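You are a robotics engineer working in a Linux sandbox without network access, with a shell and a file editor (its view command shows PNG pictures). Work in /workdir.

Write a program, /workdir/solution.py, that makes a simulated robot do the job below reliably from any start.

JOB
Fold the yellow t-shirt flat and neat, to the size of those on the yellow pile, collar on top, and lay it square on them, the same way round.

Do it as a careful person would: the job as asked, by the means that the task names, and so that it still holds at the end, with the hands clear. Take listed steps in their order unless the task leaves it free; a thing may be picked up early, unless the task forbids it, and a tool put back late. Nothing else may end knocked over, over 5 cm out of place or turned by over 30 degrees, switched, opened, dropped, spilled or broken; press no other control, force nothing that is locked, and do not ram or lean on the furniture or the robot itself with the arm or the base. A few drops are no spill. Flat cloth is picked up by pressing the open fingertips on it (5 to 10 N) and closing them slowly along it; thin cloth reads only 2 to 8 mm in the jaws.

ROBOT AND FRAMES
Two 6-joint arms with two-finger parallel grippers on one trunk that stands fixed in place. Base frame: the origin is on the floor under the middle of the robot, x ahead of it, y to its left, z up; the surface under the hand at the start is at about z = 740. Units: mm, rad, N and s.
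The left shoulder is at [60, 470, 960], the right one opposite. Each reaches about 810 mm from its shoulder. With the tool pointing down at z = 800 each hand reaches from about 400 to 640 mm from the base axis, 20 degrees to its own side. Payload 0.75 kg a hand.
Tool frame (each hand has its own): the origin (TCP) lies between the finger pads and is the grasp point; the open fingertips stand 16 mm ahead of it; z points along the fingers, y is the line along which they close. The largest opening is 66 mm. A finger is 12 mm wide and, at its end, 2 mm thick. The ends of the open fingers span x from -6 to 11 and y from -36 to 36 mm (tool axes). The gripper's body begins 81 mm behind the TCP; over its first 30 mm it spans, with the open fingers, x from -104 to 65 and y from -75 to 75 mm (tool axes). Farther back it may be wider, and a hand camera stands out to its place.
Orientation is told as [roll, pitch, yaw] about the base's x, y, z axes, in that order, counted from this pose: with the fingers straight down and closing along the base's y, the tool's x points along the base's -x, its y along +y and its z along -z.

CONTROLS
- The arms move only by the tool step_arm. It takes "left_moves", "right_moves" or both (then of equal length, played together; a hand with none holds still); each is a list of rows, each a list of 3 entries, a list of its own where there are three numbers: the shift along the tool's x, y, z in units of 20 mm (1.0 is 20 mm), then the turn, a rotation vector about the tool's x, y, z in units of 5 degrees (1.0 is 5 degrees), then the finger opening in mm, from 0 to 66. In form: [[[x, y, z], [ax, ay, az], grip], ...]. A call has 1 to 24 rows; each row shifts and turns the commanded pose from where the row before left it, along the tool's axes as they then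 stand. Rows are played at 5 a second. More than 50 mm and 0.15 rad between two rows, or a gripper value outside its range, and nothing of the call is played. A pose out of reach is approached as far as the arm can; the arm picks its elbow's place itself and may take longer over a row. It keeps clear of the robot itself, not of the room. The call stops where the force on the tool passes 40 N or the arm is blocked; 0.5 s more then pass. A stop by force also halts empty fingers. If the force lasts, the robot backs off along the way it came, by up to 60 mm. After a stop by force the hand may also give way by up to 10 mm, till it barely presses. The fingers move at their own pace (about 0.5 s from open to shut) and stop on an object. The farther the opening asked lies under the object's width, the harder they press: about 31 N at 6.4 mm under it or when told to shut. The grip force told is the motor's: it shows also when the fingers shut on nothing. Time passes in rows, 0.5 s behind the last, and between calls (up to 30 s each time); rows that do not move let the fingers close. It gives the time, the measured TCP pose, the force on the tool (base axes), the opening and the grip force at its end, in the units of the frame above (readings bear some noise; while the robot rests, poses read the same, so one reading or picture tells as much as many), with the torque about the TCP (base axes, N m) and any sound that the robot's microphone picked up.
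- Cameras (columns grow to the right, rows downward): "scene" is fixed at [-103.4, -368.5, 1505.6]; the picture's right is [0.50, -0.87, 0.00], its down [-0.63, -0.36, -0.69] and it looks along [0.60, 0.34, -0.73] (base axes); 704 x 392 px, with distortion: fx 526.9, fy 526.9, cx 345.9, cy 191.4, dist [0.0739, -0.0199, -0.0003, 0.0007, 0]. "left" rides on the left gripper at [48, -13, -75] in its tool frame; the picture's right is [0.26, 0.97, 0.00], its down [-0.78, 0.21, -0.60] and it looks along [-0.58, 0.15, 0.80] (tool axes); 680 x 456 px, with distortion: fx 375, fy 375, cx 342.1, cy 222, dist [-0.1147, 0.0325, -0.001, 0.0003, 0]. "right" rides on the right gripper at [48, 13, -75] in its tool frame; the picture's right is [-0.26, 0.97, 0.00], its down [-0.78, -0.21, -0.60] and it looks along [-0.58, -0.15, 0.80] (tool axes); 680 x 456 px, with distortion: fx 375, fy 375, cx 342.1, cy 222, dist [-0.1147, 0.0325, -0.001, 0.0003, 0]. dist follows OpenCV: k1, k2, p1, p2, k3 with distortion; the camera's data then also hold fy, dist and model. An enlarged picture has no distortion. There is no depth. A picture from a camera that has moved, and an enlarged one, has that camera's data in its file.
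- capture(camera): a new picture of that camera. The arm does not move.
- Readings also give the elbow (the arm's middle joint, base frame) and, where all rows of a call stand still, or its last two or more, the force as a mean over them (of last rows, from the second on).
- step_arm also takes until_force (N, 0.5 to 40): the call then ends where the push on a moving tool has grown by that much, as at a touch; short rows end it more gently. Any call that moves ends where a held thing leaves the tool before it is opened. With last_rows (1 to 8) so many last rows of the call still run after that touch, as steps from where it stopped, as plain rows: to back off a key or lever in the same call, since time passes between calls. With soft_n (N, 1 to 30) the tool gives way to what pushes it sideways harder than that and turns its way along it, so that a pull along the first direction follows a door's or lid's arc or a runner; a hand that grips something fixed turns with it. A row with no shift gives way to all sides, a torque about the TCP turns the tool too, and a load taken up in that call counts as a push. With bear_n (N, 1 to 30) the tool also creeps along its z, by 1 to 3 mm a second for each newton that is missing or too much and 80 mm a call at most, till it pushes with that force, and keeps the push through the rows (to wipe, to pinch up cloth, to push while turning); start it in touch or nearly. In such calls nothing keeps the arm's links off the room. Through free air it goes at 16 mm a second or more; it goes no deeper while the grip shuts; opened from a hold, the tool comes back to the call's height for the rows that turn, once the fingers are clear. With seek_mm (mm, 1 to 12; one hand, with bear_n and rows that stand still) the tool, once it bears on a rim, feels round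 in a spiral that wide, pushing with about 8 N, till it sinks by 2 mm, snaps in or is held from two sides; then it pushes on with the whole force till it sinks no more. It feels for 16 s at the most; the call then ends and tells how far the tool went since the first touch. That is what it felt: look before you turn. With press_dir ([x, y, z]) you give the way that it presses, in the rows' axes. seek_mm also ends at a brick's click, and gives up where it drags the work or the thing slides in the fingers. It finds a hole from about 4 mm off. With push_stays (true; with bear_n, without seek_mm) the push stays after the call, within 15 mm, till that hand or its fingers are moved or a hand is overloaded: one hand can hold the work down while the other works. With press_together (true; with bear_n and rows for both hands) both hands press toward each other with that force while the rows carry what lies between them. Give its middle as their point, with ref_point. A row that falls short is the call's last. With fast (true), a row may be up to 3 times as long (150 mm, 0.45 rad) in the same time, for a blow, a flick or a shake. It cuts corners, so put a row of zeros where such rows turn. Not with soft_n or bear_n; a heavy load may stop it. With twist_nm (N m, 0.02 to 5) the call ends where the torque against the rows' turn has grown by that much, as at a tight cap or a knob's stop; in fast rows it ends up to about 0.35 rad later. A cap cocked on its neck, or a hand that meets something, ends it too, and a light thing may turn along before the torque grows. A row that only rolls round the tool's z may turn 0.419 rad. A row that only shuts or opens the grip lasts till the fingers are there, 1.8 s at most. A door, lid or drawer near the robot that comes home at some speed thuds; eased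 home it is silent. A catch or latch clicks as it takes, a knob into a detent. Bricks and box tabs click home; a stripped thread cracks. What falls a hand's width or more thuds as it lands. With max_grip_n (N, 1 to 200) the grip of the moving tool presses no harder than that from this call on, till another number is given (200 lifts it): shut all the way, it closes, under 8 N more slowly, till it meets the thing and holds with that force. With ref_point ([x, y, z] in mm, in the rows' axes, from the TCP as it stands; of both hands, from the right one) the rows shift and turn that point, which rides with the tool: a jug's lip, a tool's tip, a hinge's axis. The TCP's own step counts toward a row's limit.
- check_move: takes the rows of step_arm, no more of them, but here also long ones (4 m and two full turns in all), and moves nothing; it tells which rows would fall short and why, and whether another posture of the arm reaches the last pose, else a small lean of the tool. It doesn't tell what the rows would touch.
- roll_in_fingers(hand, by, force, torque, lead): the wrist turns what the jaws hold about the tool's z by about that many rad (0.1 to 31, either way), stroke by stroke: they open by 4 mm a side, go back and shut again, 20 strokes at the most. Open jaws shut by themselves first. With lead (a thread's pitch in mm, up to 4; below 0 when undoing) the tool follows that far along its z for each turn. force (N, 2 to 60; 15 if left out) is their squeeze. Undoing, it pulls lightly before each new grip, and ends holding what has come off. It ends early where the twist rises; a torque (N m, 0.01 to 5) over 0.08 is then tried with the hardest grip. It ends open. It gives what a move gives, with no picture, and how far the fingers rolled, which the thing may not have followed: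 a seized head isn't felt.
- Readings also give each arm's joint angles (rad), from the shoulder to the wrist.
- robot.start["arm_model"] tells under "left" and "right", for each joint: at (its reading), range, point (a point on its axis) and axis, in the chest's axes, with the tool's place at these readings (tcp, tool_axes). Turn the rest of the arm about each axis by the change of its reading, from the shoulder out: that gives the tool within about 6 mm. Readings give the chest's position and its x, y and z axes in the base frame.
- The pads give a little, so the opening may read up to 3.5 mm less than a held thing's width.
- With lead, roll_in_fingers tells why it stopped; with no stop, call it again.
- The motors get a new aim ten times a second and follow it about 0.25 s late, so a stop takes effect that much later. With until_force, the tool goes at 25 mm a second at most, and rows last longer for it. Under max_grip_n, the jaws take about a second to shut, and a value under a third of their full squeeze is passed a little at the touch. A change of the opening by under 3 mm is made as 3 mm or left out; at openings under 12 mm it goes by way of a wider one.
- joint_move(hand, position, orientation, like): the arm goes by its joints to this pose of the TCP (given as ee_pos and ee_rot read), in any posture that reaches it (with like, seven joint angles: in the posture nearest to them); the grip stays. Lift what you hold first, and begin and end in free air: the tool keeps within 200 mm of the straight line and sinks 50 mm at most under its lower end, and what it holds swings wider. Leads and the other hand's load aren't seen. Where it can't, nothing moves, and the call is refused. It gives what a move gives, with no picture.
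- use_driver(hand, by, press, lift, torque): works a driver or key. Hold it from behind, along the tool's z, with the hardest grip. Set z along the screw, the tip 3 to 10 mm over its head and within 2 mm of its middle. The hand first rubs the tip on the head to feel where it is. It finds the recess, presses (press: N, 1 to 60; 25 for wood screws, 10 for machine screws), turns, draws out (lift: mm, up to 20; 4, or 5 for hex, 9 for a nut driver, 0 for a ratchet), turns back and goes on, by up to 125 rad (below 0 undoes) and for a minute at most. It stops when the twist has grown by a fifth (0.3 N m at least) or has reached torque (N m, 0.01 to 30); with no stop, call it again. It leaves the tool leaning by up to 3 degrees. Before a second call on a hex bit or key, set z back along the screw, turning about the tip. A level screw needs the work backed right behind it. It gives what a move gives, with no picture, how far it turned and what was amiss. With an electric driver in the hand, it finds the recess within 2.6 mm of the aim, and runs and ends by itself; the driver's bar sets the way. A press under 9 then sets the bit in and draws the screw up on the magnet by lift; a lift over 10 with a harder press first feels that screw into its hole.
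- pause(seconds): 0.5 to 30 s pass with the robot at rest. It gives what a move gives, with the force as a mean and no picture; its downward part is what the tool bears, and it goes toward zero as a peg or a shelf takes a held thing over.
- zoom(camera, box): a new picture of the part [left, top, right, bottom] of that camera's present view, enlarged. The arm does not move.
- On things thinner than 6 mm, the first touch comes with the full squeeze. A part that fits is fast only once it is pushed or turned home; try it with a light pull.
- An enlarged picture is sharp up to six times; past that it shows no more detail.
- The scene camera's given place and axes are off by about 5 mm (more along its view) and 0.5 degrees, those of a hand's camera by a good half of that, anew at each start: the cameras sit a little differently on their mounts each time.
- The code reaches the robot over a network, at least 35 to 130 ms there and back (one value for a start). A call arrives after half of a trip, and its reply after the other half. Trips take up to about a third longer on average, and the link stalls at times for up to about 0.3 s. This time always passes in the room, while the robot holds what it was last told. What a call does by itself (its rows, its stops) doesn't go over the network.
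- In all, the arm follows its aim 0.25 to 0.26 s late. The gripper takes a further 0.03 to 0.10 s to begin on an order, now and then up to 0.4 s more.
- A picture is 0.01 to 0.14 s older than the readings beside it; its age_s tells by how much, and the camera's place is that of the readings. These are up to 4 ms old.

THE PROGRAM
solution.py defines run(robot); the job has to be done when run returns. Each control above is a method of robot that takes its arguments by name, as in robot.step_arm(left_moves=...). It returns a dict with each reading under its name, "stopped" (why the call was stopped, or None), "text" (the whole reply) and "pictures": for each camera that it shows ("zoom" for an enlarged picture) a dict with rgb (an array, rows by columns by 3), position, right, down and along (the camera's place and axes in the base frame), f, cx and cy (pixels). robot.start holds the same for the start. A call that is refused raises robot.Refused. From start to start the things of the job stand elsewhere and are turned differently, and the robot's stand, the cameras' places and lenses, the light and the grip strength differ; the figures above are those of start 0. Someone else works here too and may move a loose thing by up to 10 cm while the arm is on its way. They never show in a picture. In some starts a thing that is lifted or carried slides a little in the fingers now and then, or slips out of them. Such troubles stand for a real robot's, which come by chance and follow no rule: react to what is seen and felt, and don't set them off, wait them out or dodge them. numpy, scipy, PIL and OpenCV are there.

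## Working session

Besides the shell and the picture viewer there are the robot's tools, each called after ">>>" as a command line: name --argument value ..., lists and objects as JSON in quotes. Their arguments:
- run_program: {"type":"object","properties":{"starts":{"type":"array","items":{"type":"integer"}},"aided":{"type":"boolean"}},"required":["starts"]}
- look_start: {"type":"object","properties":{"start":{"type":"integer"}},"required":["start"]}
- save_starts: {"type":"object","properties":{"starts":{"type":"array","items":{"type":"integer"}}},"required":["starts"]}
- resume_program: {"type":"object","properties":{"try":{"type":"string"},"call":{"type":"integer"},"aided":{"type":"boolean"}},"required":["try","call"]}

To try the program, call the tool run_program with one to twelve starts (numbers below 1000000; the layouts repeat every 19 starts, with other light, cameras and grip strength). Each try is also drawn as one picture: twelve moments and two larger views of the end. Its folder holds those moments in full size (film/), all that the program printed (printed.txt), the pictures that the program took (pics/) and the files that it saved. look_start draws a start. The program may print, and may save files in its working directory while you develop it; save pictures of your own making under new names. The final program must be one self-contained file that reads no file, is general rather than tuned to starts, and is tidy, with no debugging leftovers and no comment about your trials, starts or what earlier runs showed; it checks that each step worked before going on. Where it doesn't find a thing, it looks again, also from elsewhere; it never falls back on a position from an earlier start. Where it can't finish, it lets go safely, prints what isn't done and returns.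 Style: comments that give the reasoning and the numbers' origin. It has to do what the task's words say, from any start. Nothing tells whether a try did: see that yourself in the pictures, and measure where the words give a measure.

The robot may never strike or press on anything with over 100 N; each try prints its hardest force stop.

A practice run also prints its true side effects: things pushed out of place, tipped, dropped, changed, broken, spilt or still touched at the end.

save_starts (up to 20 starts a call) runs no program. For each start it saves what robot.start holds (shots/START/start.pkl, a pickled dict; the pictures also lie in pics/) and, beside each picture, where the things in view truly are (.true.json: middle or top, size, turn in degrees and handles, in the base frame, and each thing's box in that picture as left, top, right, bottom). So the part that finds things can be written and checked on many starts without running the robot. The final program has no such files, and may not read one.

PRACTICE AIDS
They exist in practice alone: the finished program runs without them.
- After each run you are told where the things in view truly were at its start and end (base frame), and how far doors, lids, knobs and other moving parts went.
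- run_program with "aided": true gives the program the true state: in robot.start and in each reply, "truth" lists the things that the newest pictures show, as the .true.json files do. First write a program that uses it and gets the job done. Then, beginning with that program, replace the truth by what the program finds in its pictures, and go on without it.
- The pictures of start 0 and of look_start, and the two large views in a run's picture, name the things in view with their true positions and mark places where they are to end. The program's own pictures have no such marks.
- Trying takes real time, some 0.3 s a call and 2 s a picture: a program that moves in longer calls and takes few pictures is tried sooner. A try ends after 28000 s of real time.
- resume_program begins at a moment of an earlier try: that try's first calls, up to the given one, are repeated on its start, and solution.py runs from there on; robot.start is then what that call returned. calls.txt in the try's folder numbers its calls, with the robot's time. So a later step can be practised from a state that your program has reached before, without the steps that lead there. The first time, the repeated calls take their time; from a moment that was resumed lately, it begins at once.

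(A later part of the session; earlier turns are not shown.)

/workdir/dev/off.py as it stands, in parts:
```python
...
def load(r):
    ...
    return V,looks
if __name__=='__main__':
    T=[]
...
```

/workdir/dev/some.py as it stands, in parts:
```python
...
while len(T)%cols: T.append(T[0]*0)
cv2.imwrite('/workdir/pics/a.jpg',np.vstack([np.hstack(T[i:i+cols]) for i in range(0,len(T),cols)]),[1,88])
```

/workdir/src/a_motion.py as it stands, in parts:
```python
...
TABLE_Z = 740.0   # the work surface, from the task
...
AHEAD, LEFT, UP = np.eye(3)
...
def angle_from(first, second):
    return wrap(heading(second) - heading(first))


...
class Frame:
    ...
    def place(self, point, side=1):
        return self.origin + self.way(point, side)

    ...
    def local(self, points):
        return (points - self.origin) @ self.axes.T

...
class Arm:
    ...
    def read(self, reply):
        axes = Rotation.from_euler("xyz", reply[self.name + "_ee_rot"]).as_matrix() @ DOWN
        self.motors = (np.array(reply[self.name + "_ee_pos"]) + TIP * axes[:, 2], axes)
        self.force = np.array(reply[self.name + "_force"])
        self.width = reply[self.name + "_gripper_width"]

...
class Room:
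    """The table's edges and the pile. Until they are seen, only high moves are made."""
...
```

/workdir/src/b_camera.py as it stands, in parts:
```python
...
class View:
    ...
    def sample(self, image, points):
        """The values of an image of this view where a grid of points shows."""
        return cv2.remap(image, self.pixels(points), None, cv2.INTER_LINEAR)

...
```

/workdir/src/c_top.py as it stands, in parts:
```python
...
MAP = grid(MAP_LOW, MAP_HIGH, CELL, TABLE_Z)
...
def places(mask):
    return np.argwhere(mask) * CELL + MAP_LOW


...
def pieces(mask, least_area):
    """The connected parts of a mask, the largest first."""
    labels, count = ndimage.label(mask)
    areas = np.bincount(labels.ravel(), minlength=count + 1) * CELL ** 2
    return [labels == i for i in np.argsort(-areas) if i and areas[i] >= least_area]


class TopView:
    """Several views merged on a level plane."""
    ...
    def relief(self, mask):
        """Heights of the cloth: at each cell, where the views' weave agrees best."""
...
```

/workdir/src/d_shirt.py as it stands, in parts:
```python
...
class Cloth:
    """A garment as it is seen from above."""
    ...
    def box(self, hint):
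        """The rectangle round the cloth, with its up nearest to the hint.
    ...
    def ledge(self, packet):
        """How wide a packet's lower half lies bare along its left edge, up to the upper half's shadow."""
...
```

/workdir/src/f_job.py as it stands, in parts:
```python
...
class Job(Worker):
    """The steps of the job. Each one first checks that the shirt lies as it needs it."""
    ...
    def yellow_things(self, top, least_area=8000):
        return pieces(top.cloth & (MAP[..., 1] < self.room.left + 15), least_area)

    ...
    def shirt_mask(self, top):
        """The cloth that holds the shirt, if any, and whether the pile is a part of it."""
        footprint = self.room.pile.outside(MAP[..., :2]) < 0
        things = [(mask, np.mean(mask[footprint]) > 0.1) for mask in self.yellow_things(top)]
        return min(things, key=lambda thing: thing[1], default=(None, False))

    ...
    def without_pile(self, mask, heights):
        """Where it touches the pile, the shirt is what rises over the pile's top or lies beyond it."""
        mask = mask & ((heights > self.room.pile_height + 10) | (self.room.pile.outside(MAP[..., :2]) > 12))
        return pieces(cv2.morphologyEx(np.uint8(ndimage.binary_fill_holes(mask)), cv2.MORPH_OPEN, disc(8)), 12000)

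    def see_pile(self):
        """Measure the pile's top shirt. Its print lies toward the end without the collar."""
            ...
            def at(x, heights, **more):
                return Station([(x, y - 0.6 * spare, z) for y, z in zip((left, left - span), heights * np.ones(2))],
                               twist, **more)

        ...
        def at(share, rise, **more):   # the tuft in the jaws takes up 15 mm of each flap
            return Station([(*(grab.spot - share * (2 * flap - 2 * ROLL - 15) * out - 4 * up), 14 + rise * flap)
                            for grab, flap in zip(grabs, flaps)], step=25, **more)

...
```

```bash
cd /workdir && time python3 dev/stages.py 059_start2012 059_start2013 059_start2014 059_start2016 059_start2021 059_start2022; cp pics/a.jpg pics/st059.jpg; ls runs | tail -30; cat src/d_shirt.py
```

```text
053_start1022
053_start1026
054_start1026
055_start2000
055_start2001
055_start2002
055_start2003
055_start2004
055_start2005
055_start2006
055_start2007
055_start2008
055_start2009
055_start2010
055_start2011
056_start2002
057_start2002
058_start2002
059_start2012
059_start2013
059_start2014
059_start2015
059_start2016
059_start2017
059_start2018
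059_start2019
059_start2020
059_start2021
059_start2022
059_start2023


# --------------------------------------------------------------- the shirt

# The shirt lying flat, measured in top views, in mm from the middle of its
# hem: (toward the collar, to one side).
HEM = (0, 155)
ARMPIT = (250, 153)
CUFF = (243, 188)
SLEEVE = (322, 238)
SHOULDER = (390, 122)
NECK = (427, 53)
PRINT = (283, 0)      # the middle of the red print on its front
PRINT_AREA = 3950.0
HALF_SHAPE = np.array([(0, 0), HEM, ARMPIT, CUFF, SLEEVE, SHOULDER, (412, 68), NECK, (413, 25), (412, 0)], float)
SHAPE = np.concatenate([HALF_SHAPE, HALF_SHAPE[-2:0:-1] * (1, -1)])
FLAT_AREA = cv2.contourArea(np.float32(SHAPE))
ROLL = 3.0            # a fold is round: its edge lies this much short of its line
PRESSED = 9.0         # the folded shirt's thickness under a fingertip
GIVE = 7.0            # its layers roll on each other this far before it slides as a whole


def pinned(line, marks, spots, side):
    """A line of the flat shape's side, turned and stretched so that two of its marks lie on two spots."""
    line, (a, b) = (np.asarray(points) @ (1, 1j * side) for points in (line, marks))
    p, q = np.asarray(spots) @ (1, 1j)
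    line = p + (line - a) * (q - p) / (b - a)
    return np.stack([line.real, line.imag], -1)


class Cloth:
    """A garment as it is seen from above."""

    def __init__(self, mask, red, heights, views=()):
        self.mask = mask
        self.views = views
        self.points = places(mask)
        self.heights = heights[mask]
        # The print shows no weave, so heights on it are guesses.
        woven = mask & (cv2.dilate(np.uint8(red), disc(6)) == 0)
        self.lump = np.ptp(np.percentile(heights[woven], [50, 96])) if woven.any() else np.inf
        self.peak = self.points[ndimage.gaussian_filter(heights * woven, 8 / CELL)[mask].argmax()]
        self.edge = outline(mask)
        self.near_edge = cKDTree(self.edge)
        self.centre = self.points.mean(0)
        self.area = len(self.points) * CELL ** 2
        self.red = places(red & mask)
        self.print_share = len(self.red) * CELL ** 2 / PRINT_AREA

    def tips(self):
        """The outline's corners: places with cloth on less than 40 % of their surroundings.

        Its deepest notches are likely armpits, so those at a sleeve's distance from one come first.
        """
        share = cv2.filter2D(np.float32(self.mask), -1, disc(24) / disc(24).sum())
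        columns, rows = np.int32(to_cells(self.edge)).T
        share = ndimage.gaussian_filter1d(share[rows, columns], 1.5, mode="wrap")
        tips = self.edge[(share < 0.4) & (share == ndimage.minimum_filter1d(share, 25, mode="wrap"))]
        notches = self.edge[share > share.max() - 0.05]
        return sorted(tips, key=lambda tip: abs(length(tip - notches).min() - 75))

    def inward(self, spot):
        return unit(self.points[length(self.points - spot) < 40].mean(0) - spot)

    def corner(self, spot, outward, within=45):
        """The outline's outermost point near a spot."""
        distances = length(self.edge - spot)
        near = self.edge[distances < max(within, distances.min() + 15)]
        return near[near @ outward > (near @ outward).max() - 2].mean(0)

    def rim(self, start, outward, inset=0.0):
        """Where the line from start leaves the cloth for good, less an inset."""
        offsets = self.points - start
        on_line = np.abs(offsets @ across(outward)) < 5
        require(on_line.any(), "the shirt does not lie as expected")
        return start + ((offsets[on_line] @ outward).max() - inset) * outward

    def agreement(self, points, slack=14):
        """How well points run along the outline, from 0 to 1."""
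        return np.mean(1 / (1 + (self.near_edge.query(points)[0] / slack) ** 4))

    def box(self, hint):
        """The rectangle round the cloth, with its up nearest to the hint.

        It is turned as most of the outline runs, so stray bits do not skew it.
        """
        angles = heading(hint) + np.radians(np.arange(-45, 45, 0.5))
        chords = heading(np.roll(self.edge, 25, axis=0) - self.edge)
        votes = np.exp(4 * np.cos(4 * (chords[:, None] - angles))).sum(0)
        frame = Frame(self.centre, direction(angles[votes.argmax()]))
        low, high = np.percentile(frame.local(self.edge), [0, 100], axis=0)
        return Frame(frame.place((low + high) / 2), frame.up, high - low)

    def ledge(self, packet):
        """How wide a packet's lower half lies bare along its left edge, up to the upper half's shadow."""
        left = packet.axes[1]
        level = np.median(self.heights) - 15   # the upper half's thickness
        rims = np.array([above(self.rim(packet.place((along, 0)), left), level) for along in range(-10, 71, 2)])
        view = min(self.views, key=lambda view: abs((view.position - rims[0])[:2] @ left - 20))
        insets = np.arange(3, 50)
        light = np.log(view.sample(view.rgb, rims[:, None] - np.outer(insets, (*left, 0)))[..., :2].mean(2) + 1)
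        shade = ndimage.black_tophat(ndimage.gaussian_filter(light, (2, 1)), (1, 15))[:, insets < 39]
        # That shadow takes a fifth of the light, the weave a twentieth. The outline lies 3 mm within the round edge.
        return np.median(insets[shade.argmax(1)]) + 3 if np.median(shade.max(1)) > 0.12 else 0.0

    def flanks(self):
        """The sides that show in the outline, as (sleeve tip, hem corner, side), the clearest first.

        Sleeve and body are matched each by itself, as the sleeve swings about the armpit.
        """
        body, arm = dotted([ARMPIT, HEM, (0, 70)]), dotted([ARMPIT, CUFF, SLEEVE, (360, 173)], 5)

        def likeness(sleeve, armpit, hem, side):
            lines = (pinned(body, (ARMPIT, HEM), (armpit, hem), side),
                     pinned(arm, (ARMPIT, SLEEVE), (armpit, sleeve), side))
            fits = [np.mean(1 / (1 + (self.near_edge.query(line)[0] / 10) ** 2)) for line in lines]
            # Lying flat, the armpit is 248 mm from the hem corner and 110 mm from the tip, with a bend of 0.87 rad.
            strains = np.array([(length(armpit - hem) - 248) / 70, (length(armpit - sleeve) - 110) / 60,
                                (side * angle_from(armpit - hem, sleeve - armpit) - 0.87) / 1.5])
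            return np.prod(fits) * np.exp(-strains @ strains)

        found = []
        for (sleeve, hem), side in itertools.product(itertools.permutations(self.tips(), 2), (1, -1)):
            to_hem, to_sleeve = length(self.edge - hem), length(self.edge - sleeve)
            armpits = self.edge[(abs(to_hem - 245) < 35) & (abs(to_sleeve - 108) < 30)]
            if 280 < length(sleeve - hem) < 385 and len(armpits):
                found.append((max(likeness(sleeve, armpit, hem, side) for armpit in armpits[::3]), (sleeve, hem, side)))
        log("  flanks", sorted(round(float(f[0]), 2) for f in found)[::-1][:3])
        return [flank for score, flank in sorted(found, key=lambda match: -match[0]) if score > 0.37]

    @cached_property
    def flat_shape(self):
        """The frame in which the flat shape fits best, tried with each tip as a hem corner.

        Folds only take cloth inside the flat shape, so cloth beyond it counts against a fit.
        """
        dots, best = dotted(np.r_[SHAPE, SHAPE[:1]]), (-np.inf, Frame(self.centre, LEFT[:2]))
        for tip, side, swing in itertools.product(self.tips(), (1, -1), (-0.2, 0.0, 0.2)):
            frame = Frame(tip, direction(heading(self.inward(tip)) + side * np.pi / 4 + swing))
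            frame.origin = tip - frame.way(HEM, side)
            for reach in np.linspace(35, 12, 12):   # draw the shape toward the nearest outline points
                placed = frame.place(dots)
                distances, nearest = self.near_edge.query(placed)
                weights = 1 / (1 + (distances / reach) ** 4)
                pivot = np.average(placed, 0, weights)
                pulls, levers = self.edge[nearest] - placed, across(placed - pivot)
                twist = weights @ (pulls * levers).sum(1) / (weights @ length(levers) ** 2)
                frame = Frame(frame.origin + np.average(pulls, 0, weights) + twist * across(frame.origin - pivot),
                              direction(heading(frame.up) + twist))
            inside = cv2.fillPoly(np.zeros(self.mask.shape, np.uint8), [np.int32(to_cells(frame.place(SHAPE)))], 1)
            score = self.agreement(frame.place(dots)) - 2 * np.mean(inside[self.mask] == 0)
            if self.print_share > 0.5:
                score += 0.15 * np.exp(-(length(frame.place(PRINT) - self.red.mean(0)) / 50) ** 2)
            best = max(best, (score, frame), key=lambda fit: fit[0])
        return best[1]
real	0m31.137s
user	0m31.488s
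sys	0m1.412s
```

View /workdir/pics/st059.jpg

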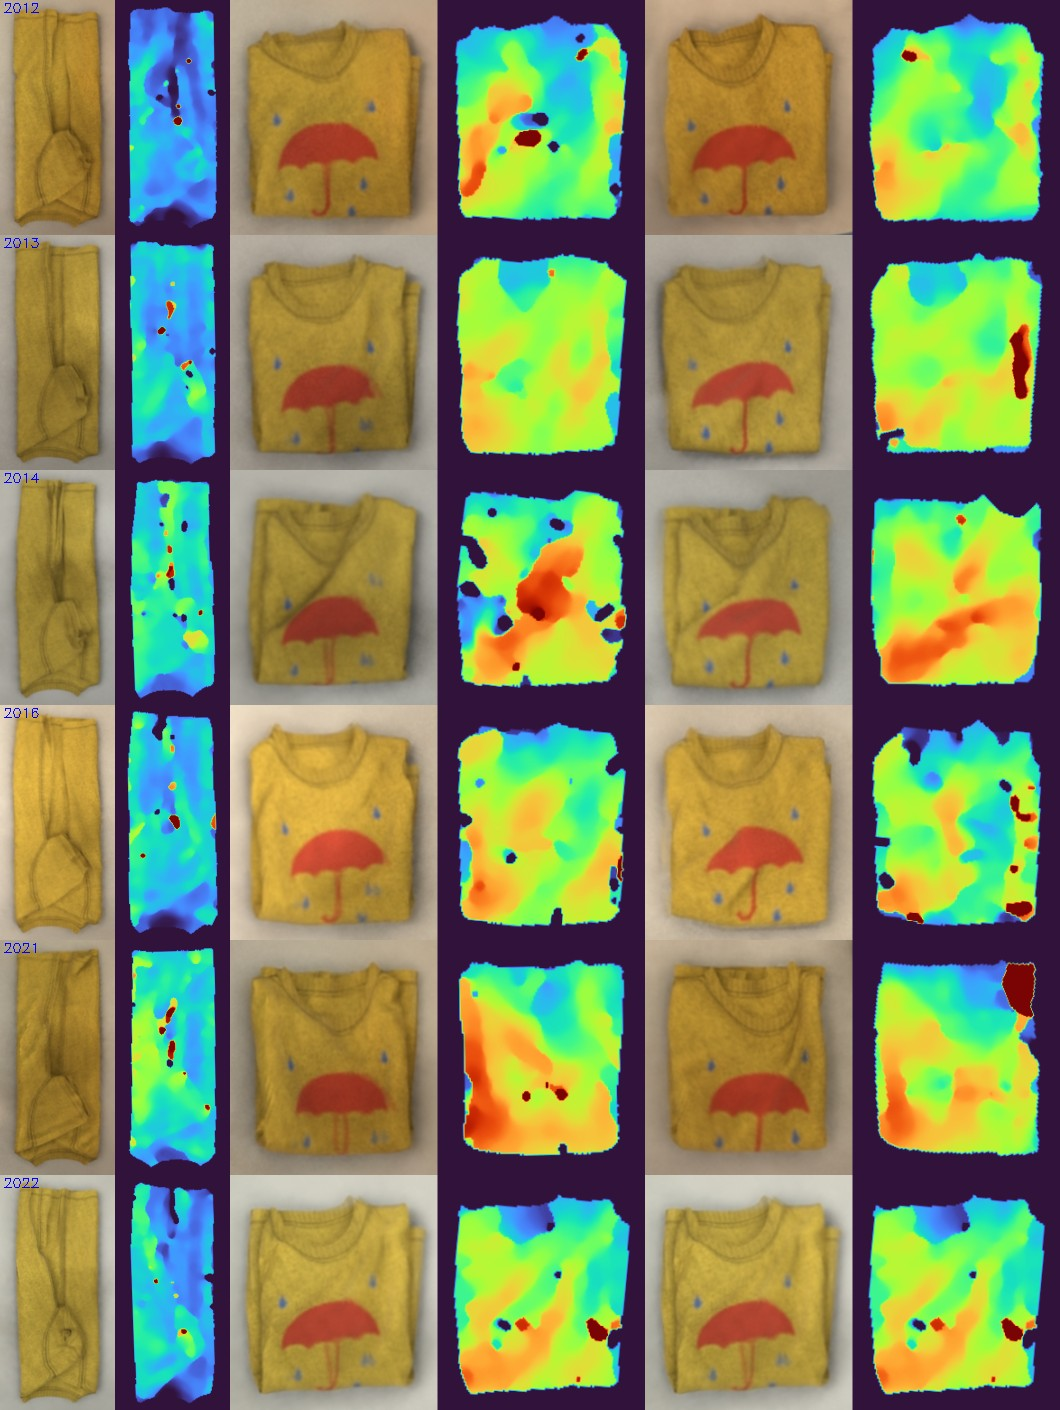

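```bash
cd /workdir && python3 dev/stages.py 055_start2000 055_start2001 055_start2003 055_start2005 055_start2007 055_start2011; cp pics/a.jpg pics/st055.jpg; diff old/src_055/f_job.py src/f_job.py | head -150
```

```text
157c157
<                     return Cloth(part, top.red, heights)
---
>                     return Cloth(part, top.red, heights, top.views)
195c195,196
<         for sleeve, hem, side in flanks * (self.side_moves < 3 and self.mishaps < 2):
---
>         depths = (14, 22, 32) if self.side_moves < 5 and self.mishaps < 2 else ()   # a deeper pinch needs less reach
>         for depth, (sleeve, hem, side) in itertools.product(depths, flanks):
198c199
<                     return self.hang_by_side(shirt, sleeve, hem, side)
---
>                     return self.hang_by_side(shirt, sleeve, hem, side, depth)
203,207c204,206
<         # Drawn by the collar, it comes to lie collar to the left. Where that is not known, take
<         # the tips that stick out most, best on the far side, where there is room.
<         collars = [pinned([NECK], (SLEEVE, HEM), (sleeve, hem), side)[0] for sleeve, hem, side in flanks]
<         tips = sorted(shirt.edge, key=lambda tip: -length(tip - shirt.centre) - 0.3 * tip[0])[::25]
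<         tips = [shirt.corner(spot, unit(spot - shirt.centre)) for spot in collars[:1]] + tips
---
>         # It opens best from a sleeve. Of a mere heap, take what sticks out most on the far side, where there is room.
>         rim = sorted(shirt.edge, key=lambda tip: -length(tip - shirt.centre) - 0.3 * tip[0])[::25]
>         tips = [sleeve for sleeve, _, _ in flanks] + rim[:1] * (self.blind_moves < 2) + shirt.tips() + rim[1:]
257c256
<     def hang_by_side(self, shirt, sleeve, hem, side):
---
>     def hang_by_side(self, shirt, sleeve, hem, side, depth):
259,264c258,266
<         grabs = [tip_grab(shirt, sleeve), tip_grab(shirt, hem)]
<         # The way between the two pinches round the armpit is 345 mm; drawn quite taut, the cloth pleats.
<         # A corner that has landed tucked under is freed by another way down, so each try glides differently.
<         self.hang_and_lay(grabs, 335, np.array([395, 375]), away=(side < 0) == (shirt.print_share > 0.15),
<                           near=max(250, self.room.near + 15), left=self.room.left - 68,
<                           glide=(35, 0, 60)[self.side_moves])
---
>         grabs = [tip_grab(shirt, sleeve, depth), tip_grab(shirt, hem)]
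>         face_up = shirt.print_share > 0.15
>         # A corner that has landed tucked under keeps that curl as it hangs; it unrolls when laid on its other face.
>         end_face_up = not (face_up and self.side_moves)
>         away = (side < 0) == (face_up == end_face_up)
>         far = FAR - 50 if away and not end_face_up else FAR   # so that the sleeve can be pinched again
>         # The way from the sleeve's tip round the armpit to the hem's pinch is 360 mm; quite taut, the cloth pleats.
>         self.hang_and_lay(grabs, 349 - depth, np.array([395, 375]), away, near=max(250, self.room.near + 15),
>                           left=self.room.left - 54 - depth, far=far, glide=0 if self.side_moves else 35)
267c269
<     def hang_and_lay(self, grabs, span, height, away, near, left, glide=0):
---
>     def hang_and_lay(self, grabs, span, height, away, near, left, far=FAR, glide=0):
273c275
<             first, last = (near + 0.6 * spare, FAR - spare)[::sense]
---
>             first, last = (near + 0.6 * spare, far - spare)[::sense]
302c304
<         require(shirt.near_edge.query(shape.place(HEM, -1))[0] < 25 + 2 * self.side_moves,
---
>         require(shirt.near_edge.query(shape.place(HEM, -1))[0] < 26 + self.side_moves,
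304c306
<         require(shirt.agreement(shape.place(dotted([(412, 0), NECK, (398, 100)]), -1), 18 + 4 * self.side_moves) > 0.65,
---
>         require(shirt.agreement(shape.place(dotted([(412, 0), NECK, (398, 100)]), -1), 20 + 2 * self.side_moves) > 0.65,
307c309
<         shoulder, hem = self.widths / 2 + ROLL + (8, 0)   # the pinch leaves a small pleat in the shoulder
---
>         shoulder, hem = self.widths / 2 + ROLL + (11, 0)   # the pinch leaves a small pleat in the shoulder
392a395
>             # The upper half ends to the left, since the tow will draw it some 14 mm to the right.
394c397
<                     at(0.8 * end, -55, 70, 0.85, 30), at(0.97 * end, 24, 42, 1, 20), at(end, 8, 32, 1, 20)]
---
>                     at(0.8 * end, -55, 70, 0.85, 30), at(0.97 * end, 31, 42, 1, 20), at(end, 12, 32, 1, 20)]
478c481,482
<         frames = towing(packet, Frame(pile.place((7, 0)), pile.way(direction(-0.035))), hitch)[1:]
---
>         # It is drawn 5 mm too far, since strokes back to the left also bring its two halves into line.
>         frames = towing(packet, Frame(pile.place((7, -5)), pile.way(direction(-0.035))), hitch)[1:]
491,492d494
<         # An upper half that overhangs looks like a ledge too, but then the print lies to the left.
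<         ledge = min(shirt.ledge(packet), -2 * packet.local(shirt.red.mean(0))[1])
495c497
<                 self.stroke_back: ledge / 20}
---
>                 self.stroke_back: shirt.ledge(packet) / 17}
527c529
<         self.stroke(packet.place((40, 35)), packet.up, packet.way((0, min(0.7 * shirt.ledge(packet), 20))))
---
>         self.stroke(packet.place((40, 35)), packet.up, packet.way((0, np.clip(0.7 * shirt.ledge(packet), 9, 18))))
```

View /workdir/pics/st055.jpg

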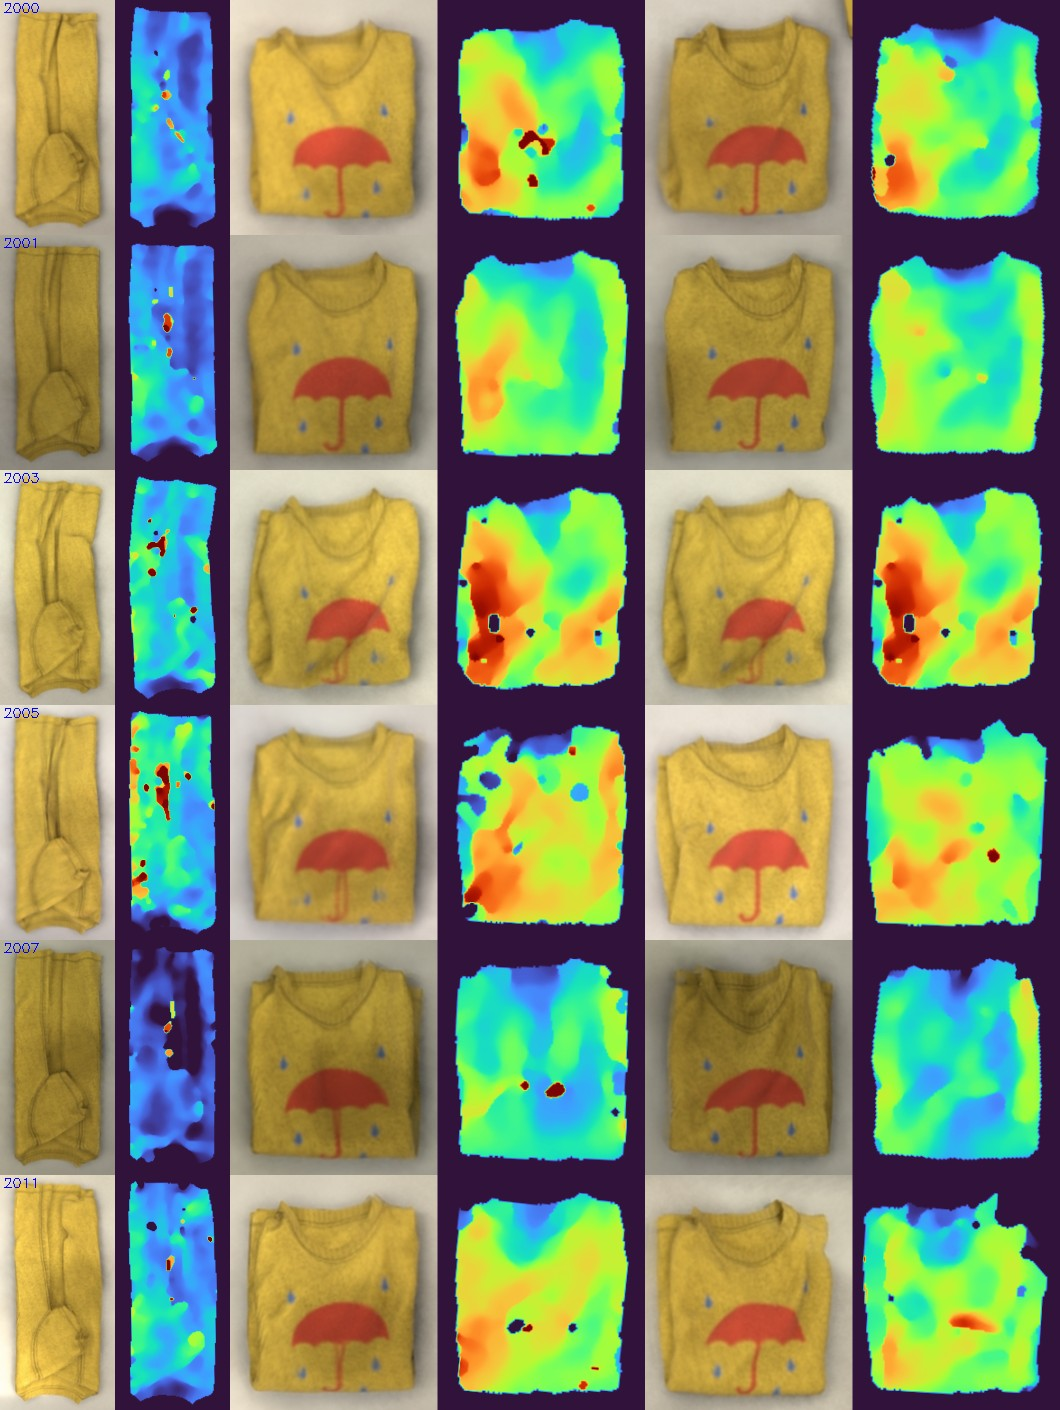

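```bash
cd /workdir && ls runs/059_start2012 runs/059_start2012/film; cat runs/059_start2012/printed.txt | head; cat src/c_top.py src/e_work.py
```

```text
runs/059_start2012:
calls.txt
film
film.png
off.pkl
pics
printed.txt
solution.py

runs/059_start2012/film:
00_0s.png
01_27s.png
02_52s.png
03_80s.png
04_99s.png
05_114s.png
06_135s.png
07_165s.png
08_192s.png
09_252s.png
10_297s.png
11_333s.png

# ---------------------------------------------------------------- top view

CELL = 2.0                             # mm; about the hand cameras' resolution
MAP_LOW = np.array([80.0, -740.0])     # the map spans all that the arms reach
MAP_HIGH = np.array([940.0, 340.0])
MAP = grid(MAP_LOW, MAP_HIGH, CELL, TABLE_Z)


def to_cells(xy):
    """Base-frame points as (column, row) of the map."""
    return ((np.asarray(xy) - MAP_LOW) / CELL)[..., ::-1]


def to_mm(cells):
    return np.asarray(cells, float)[..., ::-1] * CELL + MAP_LOW


def disc(radius):
    size = 2 * int(round(radius / CELL)) + 1
    return cv2.getStructuringElement(cv2.MORPH_ELLIPSE, (size, size))


def places(mask):
    return np.argwhere(mask) * CELL + MAP_LOW


def outline(mask):
    contours, _ = cv2.findContours(np.uint8(mask), cv2.RETR_EXTERNAL, cv2.CHAIN_APPROX_NONE)
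    return to_mm(max(contours, key=cv2.contourArea)[:, 0])


def pieces(mask, least_area):
    """The connected parts of a mask, the largest first."""
    labels, count = ndimage.label(mask)
    areas = np.bincount(labels.ravel(), minlength=count + 1) * CELL ** 2
    return [labels == i for i in np.argsort(-areas) if i and areas[i] >= least_area]


class TopView:
    """Several views merged on a level plane."""

    def __init__(self, views, height=3.0):
        self.views = views
        points = MAP + height * UP
        votes = sum(np.float32(view.sample(np.float32(np.dstack(view.colours())), points) > 0.5)
                    for view in views)
        yellow, red, table = votes.transpose(2, 0, 1)
        # Raised cloth hides table behind it, so one sight of bare table decides.
        cloth = cv2.morphologyEx(np.uint8((yellow + red > 0) & (table == 0)), cv2.MORPH_CLOSE, disc(4))
        self.cloth = cv2.morphologyEx(np.uint8(ndimage.binary_fill_holes(cloth)), cv2.MORPH_OPEN, disc(2)) > 0
        self.red = self.cloth & (red > yellow)
        self.table = table > 0

    def table_edges(self):
        """The table's near and far x and its left and right y, from where it ends in the pictures."""
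        surface = pieces(cv2.morphologyEx(np.uint8(self.table | self.cloth), cv2.MORPH_OPEN, disc(6)), 0)[0]
        x, y = places(surface).T
        near = [x[y == column].min() for column in np.arange(-200, 121, 20) if np.any(y == column)]
        left = [y[x == row].max() for row in np.arange(340, 641, 20) if np.any(x == row)]
        right = [y[x == row].min() for row in np.arange(380, 541, 20) if np.any(x == row)]
        # The far wall may be as pale as the table, but the gap between them is a dark line.
        points = grid((700, -260), (1020, 160), CELL, TABLE_Z)
        darkness = sum(cv2.morphologyEx(view.sample(np.float32(view.rgb).mean(2), points), cv2.MORPH_BLACKHAT,
                                        np.ones((11, 1))).sum(1) for view in self.views)
        return np.median(near), points[darkness.argmax(), 0, 0], np.percentile(left, 20), np.percentile(right, 70)

    def relief(self, mask):
        """Heights of the cloth: at each cell, where the views' weave agrees best."""
        rows, columns = ndimage.find_objects(cv2.dilate(np.uint8(mask), disc(10)))[0]
        points = MAP[rows, columns]
        weaves = [view.weave() for view in self.views]
        levels, scores = np.arange(-15.0, 100.0, 3.0), []
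        for level in levels:
            seen = np.array([view.sample(weave, points + level * UP) for view, weave in zip(self.views, weaves)])
            pairs = cv2.GaussianBlur(seen.sum(0) ** 2 - (seen ** 2).sum(0), (0, 0), 3)
            scores.append(pairs[..., 0] / (pairs[..., 1] + 0.5))
        scores = np.array(scores)
        peak = np.clip(scores.argmax(0), 1, len(levels) - 2)
        below, top, over = (np.take_along_axis(scores, peak[None] + i, 0)[0] for i in (-1, 0, 1))
        fine = np.clip((over - below) / (2 * np.maximum(2 * top - below - over, 1e-6)), -1, 1)
        # Cells without a clear match take the height of the nearest that has one.
        nearest = ndimage.distance_transform_edt(top < 0.17, return_distances=False, return_indices=True)
        heights = np.zeros(mask.shape, np.float32)
        heights[rows, columns] = ndimage.median_filter((levels[peak] + 3 * fine)[tuple(nearest)], 7)
        return heights * mask


# ------------------------------------------------------------------ skills

@dataclass
class Grab:
    """Where a hand pinches the cloth, and the line along which it closes."""

    spot: np.ndarray
    closing: np.ndarray
    opening: float = 34.0
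    thickness: float = 0.0   # of the cloth under the fingertips, where it has many layers
    bulk: float = 0.0        # what the jaws must read if they have them all

    @property
    def fingertips(self):
        return self.spot + np.outer((0.5, -0.5), self.opening * unit(self.closing))


class Worker:
    """What the robot can do: look, calibrate itself and move cloth."""

    def __init__(self, robot):
        self.robot = robot
        self.motion = Motion(robot)
        self.room = self.motion.room
        self.arms = self.left, self.right = self.motion.arms
        self.scene = None   # the fixed camera's colour masks at the last look

    def view(self, arm):
        return View(self.robot.capture(camera=arm.name)["pictures"][arm.name], arm)

    def views_from(self, stops, target=None):
        """Pictures of a target, or else straight down; each stop maps arms to their camera's (x, y, height)."""
        views = []
        for stop in stops:
            poses = {arm: camera_pose(arm, above((x, y), height),
                                      above((x, y - 15 * arm.side) if target is None else target, 0),
                                      np.pi + 0.25 * arm.side) for arm, (x, y, height) in stop.items()}
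            self.motion.swing({arm: poses.get(arm) or arm.rest for arm in self.arms}, dict.fromkeys(self.arms, OPEN))
            views += [self.view(arm) for arm in stop]
        for arm in self.arms:
            if arm.adrift:
                self.motion.anchor(arm)
        return views

    def withdraw(self):
        """Open both hands and take them clear of the work."""
        try:
            self.motion.swing({arm: arm.rest for arm in self.arms}, dict.fromkeys(self.arms, OPEN))
        except Interrupted as trouble:
            print(f"The hands have stopped on their way back: {trouble}.")

    def look(self, stops, target=None, height=3.0):
        return TopView(self.views_from(stops, target), height)

    def look_closely(self, spot, height):
        """A place in the right arm's half of the table, seen by its camera from four sides."""
        middle = np.clip(spot, (380, self.room.right + 210), (560, -150))
        eyes = middle + [(70, 90), (70, -60), (-60, -60), (-60, 90)]
        # Aimed a little past it, so that no finger hides a corner.
        return self.look([{self.right: (x, y, 440)} for x, y in eyes], np.add(spot, (20, 45)), height)

    def scene_colours(self):
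        """The fixed camera's colour masks, without the arms: in bright light they look like the table."""
        view = View(self.robot.capture(camera="scene")["pictures"]["scene"])
        balls = [arm.balls(arm.angles(arm.actual)) for arm in self.arms]
        balls += [np.linspace(arm.shoulder, lower[-1], 5) for arm, lower in zip(self.arms, balls)]
        return view.colours() & view.shows_past(np.concatenate(balls), 70)

    def check_unmoved(self):
        """In the fixed camera, cloth and bare table must not have changed places since the look."""
        (yellow, _, table), (yellow_now, _, table_now) = self.scene, self.scene_colours()
        changed = ndimage.binary_opening((yellow & table_now) | (table & yellow_now), np.ones((3, 3)))
        if changed.sum() > 100 + 0.02 * yellow.sum():
            raise Interrupted("something was moved since the last look")

    def calibrate(self, target, views):
        """Find how far the joints truly stand from their readings."""
        views = list(views)
        for arm in self.arms:
            for pose in calibration_poses(arm, target):
                self.motion.swing({arm: pose, self.motion.other(arm): self.motion.other(arm).rest})
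                views.append(self.view(arm))
        return fit_offsets(self.arms, views)

    def plan(self, options):
        """The grabs, stations and poses of the first option that the arms can do.

        An option is (grabs, way): two grabs are for the left and right hand, one for the right.
        """
        for grabs, way in options:
            tips = np.array([(*grab.spot, self.room.ground(grab.fingertips, 0).max() + grab.thickness)
                             for grab in grabs])
            pinch = Station(tips, care=0.6, cant=way[0].cant, pressing=True)
            lift = [] if way[0].pressing else [Station(tips + 15 * UP, cant=pinch.cant)]
            stations = subdivide([pinch] + lift + way)
            for station in stations:
                if not station.pressing:   # the fingers pass over the pile, never through it
                    station.tips = np.array(station.tips, float)
                    station.tips[:, 2] = np.maximum(station.tips[:, 2], 1.3 * self.room.ground(station.tips[:, :2], 35))
            arms = self.arms[-len(grabs):]
            try:
                return dict(zip(arms, grabs)), stations, self.motion.plan(arms, [g.closing for g in grabs], stations)
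            except Unreachable:
                continue
        raise Unreachable("the cloth is out of reach")

    def move_cloth(self, options, exact=False, comb=(0, 0)):
        """Pinch, carry along a way and let go at its end."""
        grabs, stations, poses = self.plan(options)
        motion, arms = self.motion, list(grabs)
        rows = [row for first, last, station in zip(poses[1:], poses[2:], stations[2:])
                for row in motion.line(first, last, 0, station.step, fast=station.step > 50)]
        self.approach(poses[0], grabs)
        try:
            self.press(poses[0])
            self.close_slowly(arms)
            motion.play(motion.line(poses[0], poses[1], 0, 8))
            self.check_hold(arms, "missed")
            if any(arm.width < grab.bulk for arm, grab in grabs.items()):
                raise Interrupted("the pinch has not taken all layers")
            self.carry(rows, fast=any(station.step > 50 for station in stations))
            self.check_hold(arms, "lost")
            if exact:
                self.home_in(poses[-1])
        finally:
            self.let_go(arms, np.append(comb, 0))

    def slide_cloth(self, options):
        """Slide folded cloth under open fingertips.

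        Its layers grip each other better than the table, so it moves as one piece.
        """
        grabs, _, poses = self.plan(options)
        motion = self.motion
        self.approach(poses[0], grabs)
        try:
            self.press(poses[0])
            depths = {arm: (arm.aim[0] - poses[0][arm][0]) * UP for arm in grabs}
            poses = [{arm: (tip + depths[arm], axes) for arm, (tip, axes) in pose.items()} for pose in poses]
            motion.play([row for first, last in zip(poses, poses[1:])
                         for row in motion.line(first, last, self.right.grip, 20)])
            self.home_in(poses[-1])
        finally:
            motion.retreat([{arm: ((arm.aim[0] + lift * UP, arm.aim[1]), arm.grip) for arm in grabs}
                            for lift in (10, 25, 50, 90)])

    def home_in(self, poses):
        """Make up for what friction has held back along the table, by 12 mm at a time."""
        for arm, (tip, _) in list(poses.items()) * 2:
            miss = np.clip(tip - arm.actual[0], -12, 12) * (1, 1, 0)
            if length(miss) > 4:
                self.motion.play([{arm: ((arm.aim[0] + miss, arm.aim[1]), arm.grip)}])

    def carry(self, rows, fast):
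        """If the cloth slips from one of two hands, the other still lays it down."""
        try:
            self.motion.play(rows, fast)
        except Interrupted:
            holding = [arm for arm in rows[0] if arm.holds]
            if not 0 < len(holding) < len(rows[0]):
                raise
            here = np.argmin([length(row[holding[0]][0][0] - holding[0].aim[0]) for row in rows])
            self.motion.play(rows[here + 1:])

    @staticmethod
    def check_hold(arms, verb):
        for arm in arms:
            if not arm.holds:
                raise Interrupted(f"the {arm.name} hand {verb} the cloth")

    def approach(self, poses, grabs):
        goals = {arm: (poses[arm][0] + 80 * UP, poses[arm][1]) if arm in poses else arm.rest for arm in self.arms}
        self.motion.swing(goals, {arm: grab.opening for arm, grab in grabs.items()})

    def press(self, poses):
        """Set the open fingertips on the cloth with the task's 5 to 10 N."""
        trim = dict.fromkeys(poses, 0)

        def lower(*heights):
            self.motion.play([{arm: ((tip + trim[arm] + height * UP, axes), arm.grip)
                               for arm, (tip, axes) in poses.items()} for height in heights])

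        lower(50, 25)
        self.check_unmoved()
        trim = {arm: arm.aim[0] - arm.actual[0] for arm in poses}   # what friction holds back
        friction = {arm: arm.force[2] for arm in poses}
        lower(12, 4, 0)
        for _ in range(6):
            # The arms give 1 to 4 N a millimetre, the more the nearer they work.
            forces = {arm: arm.force[2] - friction[arm] for arm in poses}
            steps = {arm: -2.2 if force < 5 else 1 for arm, force in forces.items() if not 5 <= force <= 11}
            if not steps:
                break
            trim.update({arm: trim[arm] + step * UP for arm, step in steps.items()})
            lower(0)

    def close_slowly(self, arms):
        """In six steps, nodding by a millimetre: a row that stood quite still would wait for the fingers."""
        steps = [(-(i % 2), 1 - i / 6) for i in range(1, 7)] + [(1, 0), (2, 0)]
        self.motion.play([{arm: ((arm.aim[0] + nod * UP, arm.aim[1]), share * arm.grip) for arm in arms}
                          for nod, share in steps])

    def let_go(self, arms, comb):
        """Open a little, comb the tuft flat along a vector, and draw the fingers out along themselves."""
        def row(share, back, up, opening):
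            return {arm: ((arm.aim[0] + share * comb - back * arm.aim[1][:, 2] + up * UP, arm.aim[1]), opening)
                    for arm in arms}

        rows = [row(0, 0, up, 22) for up in (1, 2, 3)]
        rows += [row(share, 0, 0, 22) for share in (0.3, 0.65, 1) if comb.any()]
        self.motion.retreat(rows + [row(1, 12, 10, 22), row(1, 25, 20, 30), row(1, 30, 55, 30), row(1, 35, 80, 30)])
```

```bash
cd /workdir && cat > dev/col2.py <<'EOF'
# cache rectified packets of all stages
import sys; a=sys.argv; sys.argv=a[:1]; __name__='x'; exec(open('/workdir/dev/off.py').read())
def rect(vs,b,hh,w=260,h=280):
    uv=np.stack(np.meshgrid(np.arange(h/2,-h/2,-1.0),np.arange(w/2,-w/2,-1.0),indexing='ij'),-1); xy=b.place(uv)
    return [v.sample(v.rgb,np.dstack([xy,np.full(xy.shape[:2],TABLE_Z+hh)])) for v in vs]
r=a[1]
V,looks=load(r); S=[]
for n,vs in looks[::-1]:
    top=TopView(vs); m=[m for m in pieces(top.cloth&(MAP[...,1]<190),25000) if places(m)[:,1].mean()>-300]
    if not m: continue
    H=top.relief(m[0]); C=Cloth(m[0],top.red,H,vs); b=C.box(AHEAD[:2]); strip=b.size.max()>380
    hh=np.median(C.heights)-(0 if strip else 3)
    S.append(dict(n=n,kind='strip' if strip else 'table',ims=rect(vs,b,hh,260,480 if strip else 280),size=b.size,edge=b.local(C.edge),red=b.local(C.red.mean(0)) if len(C.red) else None,eyes=[b.local(v.position[:2]) for v in vs]))
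    if strip: break
S=S[::-1]
J=Job.__new__(Job); J.room=room=Room()
first=[i for i,(n,v) in enumerate(V) if v is None][0]
G=[]
for i in [i for i,(n,v) in enumerate(V) if n in [l[0] for l in looks]]:
    g=V[i+1:i+5]
    if len(g)==4 and all(v and v.arm.name=='right' for _,v in g): G.append((V[i][0],[v for _,v in g]))
pv=[v for _,v in V[first-8:first-4]]; top=TopView(pv,35); m=min(J.yellow_things(top,25000),key=lambda m:places(m)[:,1].mean()); P=Cloth(m,top.red,top.relief(m))
room.pile,room.pile_height=P.box(AHEAD[:2]),np.median(P.heights); J.look_closely=lambda s,h:TopView(pv,h); J.see_pile(); pile=room.pile
S.insert(0,dict(n=0,kind='pile',ims=rect(pv,pile,room.pile_height),size=pile.size,edge=pile.local(P.edge),red=pile.local(P.red.mean(0)),eyes=[pile.local(v.position[:2]) for v in pv]))
for n,vs in G:
    top=TopView(vs,room.pile_height+15); mask,joined=J.shirt_mask(top)
    if not joined or n<S[1]['n']: continue
    H=top.relief(mask); parts=J.without_pile(mask,H)
    if not parts: continue
    C=Cloth(parts[0],top.red,H,vs); b=C.box(AHEAD[:2]+pile.up)
    try: L=C.ledge(b)
    except Exception: L=-1
    S.append(dict(n=n,kind='on',ims=rect(vs,b,np.median(C.heights)-3),size=b.size,edge=b.local(C.edge),red=b.local(C.red.mean(0)),off=pile.local(b.origin),turn=np.degrees(angle_from(pile.up,b.up)),ledge=L,lump=C.lump,eyes=[b.local(v.position[:2]) for v in vs]))
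pickle.dump(S,open('/tmp/st_%s.pkl'%r.split('start')[-1],'wb'))
EOF
nproc; time (ls -d runs/050_* runs/055_* runs/059_* | OMP_NUM_THREADS=1 xargs -P 4 -n 1 python3 dev/col2.py 2>&1 | tail); ls /tmp/st_* | wc -l
```

```text
2
36
real	3m0.338s
user	5m11.848s
sys	0m41.920s
```

```bash
cd /workdir && cat > dev/col3.py <<'EOF'
import pickle,glob,cv2,numpy as np,sys
from scipy import ndimage
def detect(s):
    ims=s['ims']; L=s['size'][0]
    best=[]
    for im in ims:
        light=np.log(im[...,:2].astype(np.float32).mean(2)+1)
        shade=np.minimum(ndimage.black_tophat(ndimage.gaussian_filter(light,1.2),(11,11)),0.15)
        R=[]
        t=np.linspace(-1.45,1.45,41)
        for w in (42,46,50,54,58):
            for d in (42,48,54,60,66):
                for sk in (-0.2,0,0.2):
                    for p in (1,1.35):
                        k=np.zeros((75,151),np.float32)
                        dep=d*np.cos(t)**1; x=w*np.sign(t)*np.abs(np.sin(t))**p+sk*(dep-d/2)
                        np.add.at(k,(np.int32(np.round(dep)),np.int32(np.round(x+75))),1/41)
                        r0=int(140-L/2-12)
                        sc=cv2.matchTemplate(shade[r0:r0+75+50,130-75-45:130+76+45],k,cv2.TM_CCORR)
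                        i,j=np.unravel_index(sc.argmax(),sc.shape)
                        R.append((sc.max(),45-j,np.c_[x+130+j-45,dep+r0+i]))
        best.append(max(R,key=lambda r:r[0]))
    return best
if __name__=='__main__':
    T=[]
    for f in sorted(glob.glob('/tmp/st_*.pkl')):
        S=pickle.load(open(f,'rb')); k=f[8:-4]; out=[]
        for s in S:
            if s['kind']=='strip':
                e=s['edge']; L=s['size'][0]/2
                tips=[]
                for g in (1,-1):
                    q=e[(e[:,1]*g>25)&(e[:,1]*g<72)]; tips.append(q[q[:,0]<q[:,0].min()+2,1].mean())
                q=e[abs(e[:,0]+L-50)<8]; mid=(q[:,1].max()+q[:,1].min())/2
                q2=e[abs(e[:,0]-L+40)<8]
                out.append('strip w%3.0f/%3.0f c%+3.0f |'%(np.ptp(q[:,1]),np.ptp(q2[:,1]),np.mean(tips)-mid)); continue
            b=detect(s); c=np.median([x[1] for x in b]); s['c']=c; s['b']=b
            if s['kind']=='pile': out.append('pile %+3.0f'%c)
            elif s['kind']=='table': out.append('%+3.0f/%+3.0f'%(c,s['red'][1]))
            else: out.append('[%+3.0f/%+3.0f o%+3.0f t%+2.0f L%2.0f]'%(c,s['red'][1],s['off'][1],s['turn'],s['ledge']))
        print(k,*out)
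        s=S[-1]; i=int(np.argmax([x[0] for x in s['b']])); im=s['ims'][i][...,::-1].copy()
        for p in s['b'][i][2][::2]: cv2.circle(im,tuple(np.int32(p).tolist()),0,(255,0,0),-1)
        cv2.putText(im,k,(3,22),0,0.45,(255,0,0),1); T.append(cv2.resize(im[10:-10,10:-10],None,fx=.85,fy=.85,interpolation=cv2.INTER_AREA))
    while len(T)%6: T.append(T[0]*0)
    cv2.imwrite('/workdir/pics/a.jpg',np.vstack([np.hstack(T[i:i+6]) for i in range(0,len(T),6)]),[1,90])
EOF
time python3 dev/col3.py
```

```text
1000 pile  +3 strip w172/150 c-11 |  -8/ -6  -4/-12 [-12/-14 o -5 t-0 L 0] [ -8/ -8 o -1 t+0 L 0]
1001 pile  +2 strip w166/168 c +7 |  +2/ -7 -18/-12 -10/-14 [-27/-21 o -3 t+9 L19] [-22/-14 o -3 t+5 L20] [-21/-13 o +1 t+2 L22]
1002 pile  +2 strip w175/140 c +5 |  +6/ -5  +7/ -9 [ -4/-16 o +0 t+1 L18] [ -5/-14 o +0 t+1 L16]
1003 pile  +2 strip w172/160 c-15 |  -8/ -6 +29/-10 [-12/-12 o -3 t+0 L 6]
1004 pile  +4 strip w166/164 c +0 |  +2/-13 +10/-21 [ -4/-22 o +1 t+0 L 6] [ -6/-21 o +1 t+1 L 6]
1005 pile  +2 strip w170/157 c +3 |  -2/-11  -2/-15 [ -4/-13 o -6 t+6 L 8] [ +1/-12 o -3 t+3 L 7]
1006 pile  +2 strip w160/158 c+16 | +12/ +2 +10/ -4  +2/ -5 [ -6/ -6 o -8 t+9 L22] [ -2/ +1 o -2 t+4 L18]
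1007 pile  +2 strip w166/149 c -4 |  -3/-22  -6/-29 [-10/-33 o +9 t+6 L17] [-25/-31 o +1 t+3 L24] [-30/-30 o +1 t+2 L26]
1008 pile  +2 strip w166/164 c +5 |  +1/ -2 +13/ -5 [ -2/ -4 o -2 t-0 L 0]
1009 pile  +1 strip w174/164 c +9 |  +5/ -2  +0/ -6 [ +2/ -4 o -7 t-6 L 0] [+13/ -4 o +5 t-0 L 0]
1010 pile  +2 strip w166/156 c +1 |  -6/ -4  -6/ -9 [-10/ -6 o -9 t+7 L 0] [ -6/ -6 o -4 t+4 L 0]
1011 pile  +3 strip w172/152 c-12 | -10/ -5  -1/ -9 [ -4/-14 o+13 t+9 L 0] [-16/-17 o +8 t+4 L 0] [-22/-16 o +2 t+2 L 0]
2000 pile  +1 strip w168/154 c +5 |  +8/ -8  +2/-12 +12/-12 [-17/-20 o -4 t+2 L12] [-14/-17 o -3 t+4 L 8]
2001 pile  +2 strip w166/164 c +1 |  -9/-11  -6/-14 -10/-14 [-24/-19 o -3 t+1 L14] [-22/-14 o -2 t+3 L11]
2002 pile  +2 strip w160/162 c +1 | +10/ -1  +6/-10 [ -0/ -9 o -4 t+4 L 0] [ +3/ -3 o -1 t+5 L 0] [ +3/ -2 o -1 t+2 L 0]
2003 pile  +2 strip w161/160 c +2 |  -8/-14 [-10/-20 o +4 t-1 L20] [ -8/-19 o +5 t-1 L17] [ -6/-18 o +6 t-2 L14]
2004 pile  +2 strip w164/162 c+11 | +10/ +6  +9/ -3 [ +5/ +2 o +5 t+2 L 0] [ +8/ +5 o+13 t+2 L 0] [ -1/ +4 o +1 t-1 L 0]
2005 pile  +2 strip w168/158 c +9 |  -4/-10  +7/-20 [-14/-20 o -2 t+2 L25] [ -6/-18 o +2 t+2 L21] [-12/-18 o -1 t+1 L27] [ +4/-10 o +5 t+1 L16]
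2006 pile  +3 strip w160/162 c+16 | +12/ -8 [ +0/-18 o-10 t-7 L12] [+13/-14 o -1 t-2 L 0] [+14/ -9 o +0 t-4 L 0]
2007 pile  +3 strip w166/162 c +8 |  +6/ -2  +2/ -7 [ +2/ -7 o -3 t-1 L 0]
2008 pile  +2 strip w161/146 c+14 | +13/ -4 +11/-11 [ +5/ -8 o -6 t-0 L18] [+10/ -8 o-10 t-2 L17] [+24/ -7 o -4 t-2 L 8]
2009 pile  +2 strip w162/162 c+12 |  -3/ -9  +4/-19 [ -6/-13 o +2 t+2 L11] [ +2/ -7 o +4 t+2 L 6]
2010 pile  +2 strip w156/164 c -8 | -10/ -2 +36/-11 [-20/ -6 o -4 t-1 L 6] [-17/ -4 o -3 t-1 L 0]
2011 pile  +4 strip w166/162 c+13 |  +3/ -7  +2/-16 [-10/-15 o +5 t+4 L17] [-21/-16 o +1 t+1 L24] [-17/-14 o +1 t+2 L23]
2012 pile  +2 strip w172/166 c+18 | +30/ +7 +25/ +3 [+18/ +7 o -8 t+4 L 0] [+22/+14 o +1 t-1 L 0]
2013 pile  +2 strip w162/162 c+18 | +16/ +8 +24/ -1 [+12/ +2 o -7 t-5 L 6] [+33/ +5 o +1 t-3 L 0]
2014 pile  +2 strip w158/144 c+17 | +16/ -1 +16/ -9 [ -2/ -7 o-12 t-7 L22] [ +9/ -2 o -4 t-5 L17] [+18/ +1 o -2 t-5 L12] [+22/ +3 o +1 t+0 L10]
2015 pile  +2 strip w174/170 c+15 |  +8/ -2 +14/ -3 [ +5/ +2 o-15 t-1 L 6] [+19/ +4 o -7 t+1 L 0] [+20/ +7 o -3 t+0 L 0]
2016 pile  +2 strip w172/160 c+18 | +14/ -3 +20/ -9 [+12/ -6 o -8 t-1 L 0] [+14/ -3 o -7 t-2 L 0] [+19/ -1 o +2 t+2 L 0]
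2017 pile  +2 strip w160/162 c+12 | +22/ +3 +19/ +1 [ +6/ +2 o -4 t-1 L 0] [ +5/ +6 o -4 t+0 L 0]
2018 pile  +2 strip w170/154 c +8 |  +6/ -6 +20/ -8 [ -1/-13 o -1 t+1 L 0] [ +3/ -7 o +0 t+1 L 9]
2019 pile  +2 strip w168/164 c+18 | +17/ -0 +18/ -3 [ +8/ -1 o -8 t+0 L 6] [+12/ +2 o -6 t+1 L 0]
2020 pile  +2 strip w166/166 c+18 |  +1/ -4  +2/ -6 [ +0/ -3 o-13 t+3 L19] [+10/ +1 o-10 t+4 L12] [+13/ +4 o -6 t+2 L 9] [+15/ +8 o -6 t+2 L 8]
2021 pile  +2 strip w168/162 c -6 |  -2/ -7 -12/-12 -12/-15 [-22/-15 o-15 t+6 L12] [ -9/-14 o -9 t+4 L 6] [ -4/ -7 o -9 t+4 L 0] [ -2/ -3 o -4 t+1 L 0]
2022 pile  +6 strip w154/158 c+20 | +20/ +3 [ +9/ -8 o +3 t+3 L21] [+18/ -1 o +8 t+4 L13] [+28/ +3 o +9 t+4 L 9] [+14/ -0 o +1 t+2 L13] [+24/ +4 o +2 t+2 L10]
2023 pile  +2 strip w169/158 c+17 | +19/-15 +20/-16 [+11/-15 o -2 t-2 L 6] [+14/-15 o -1 t-4 L 0] [+19/-14 o +0 t-4 L 0]
real	2m46.140s
user	2m45.996s
sys	0m0.176s
```

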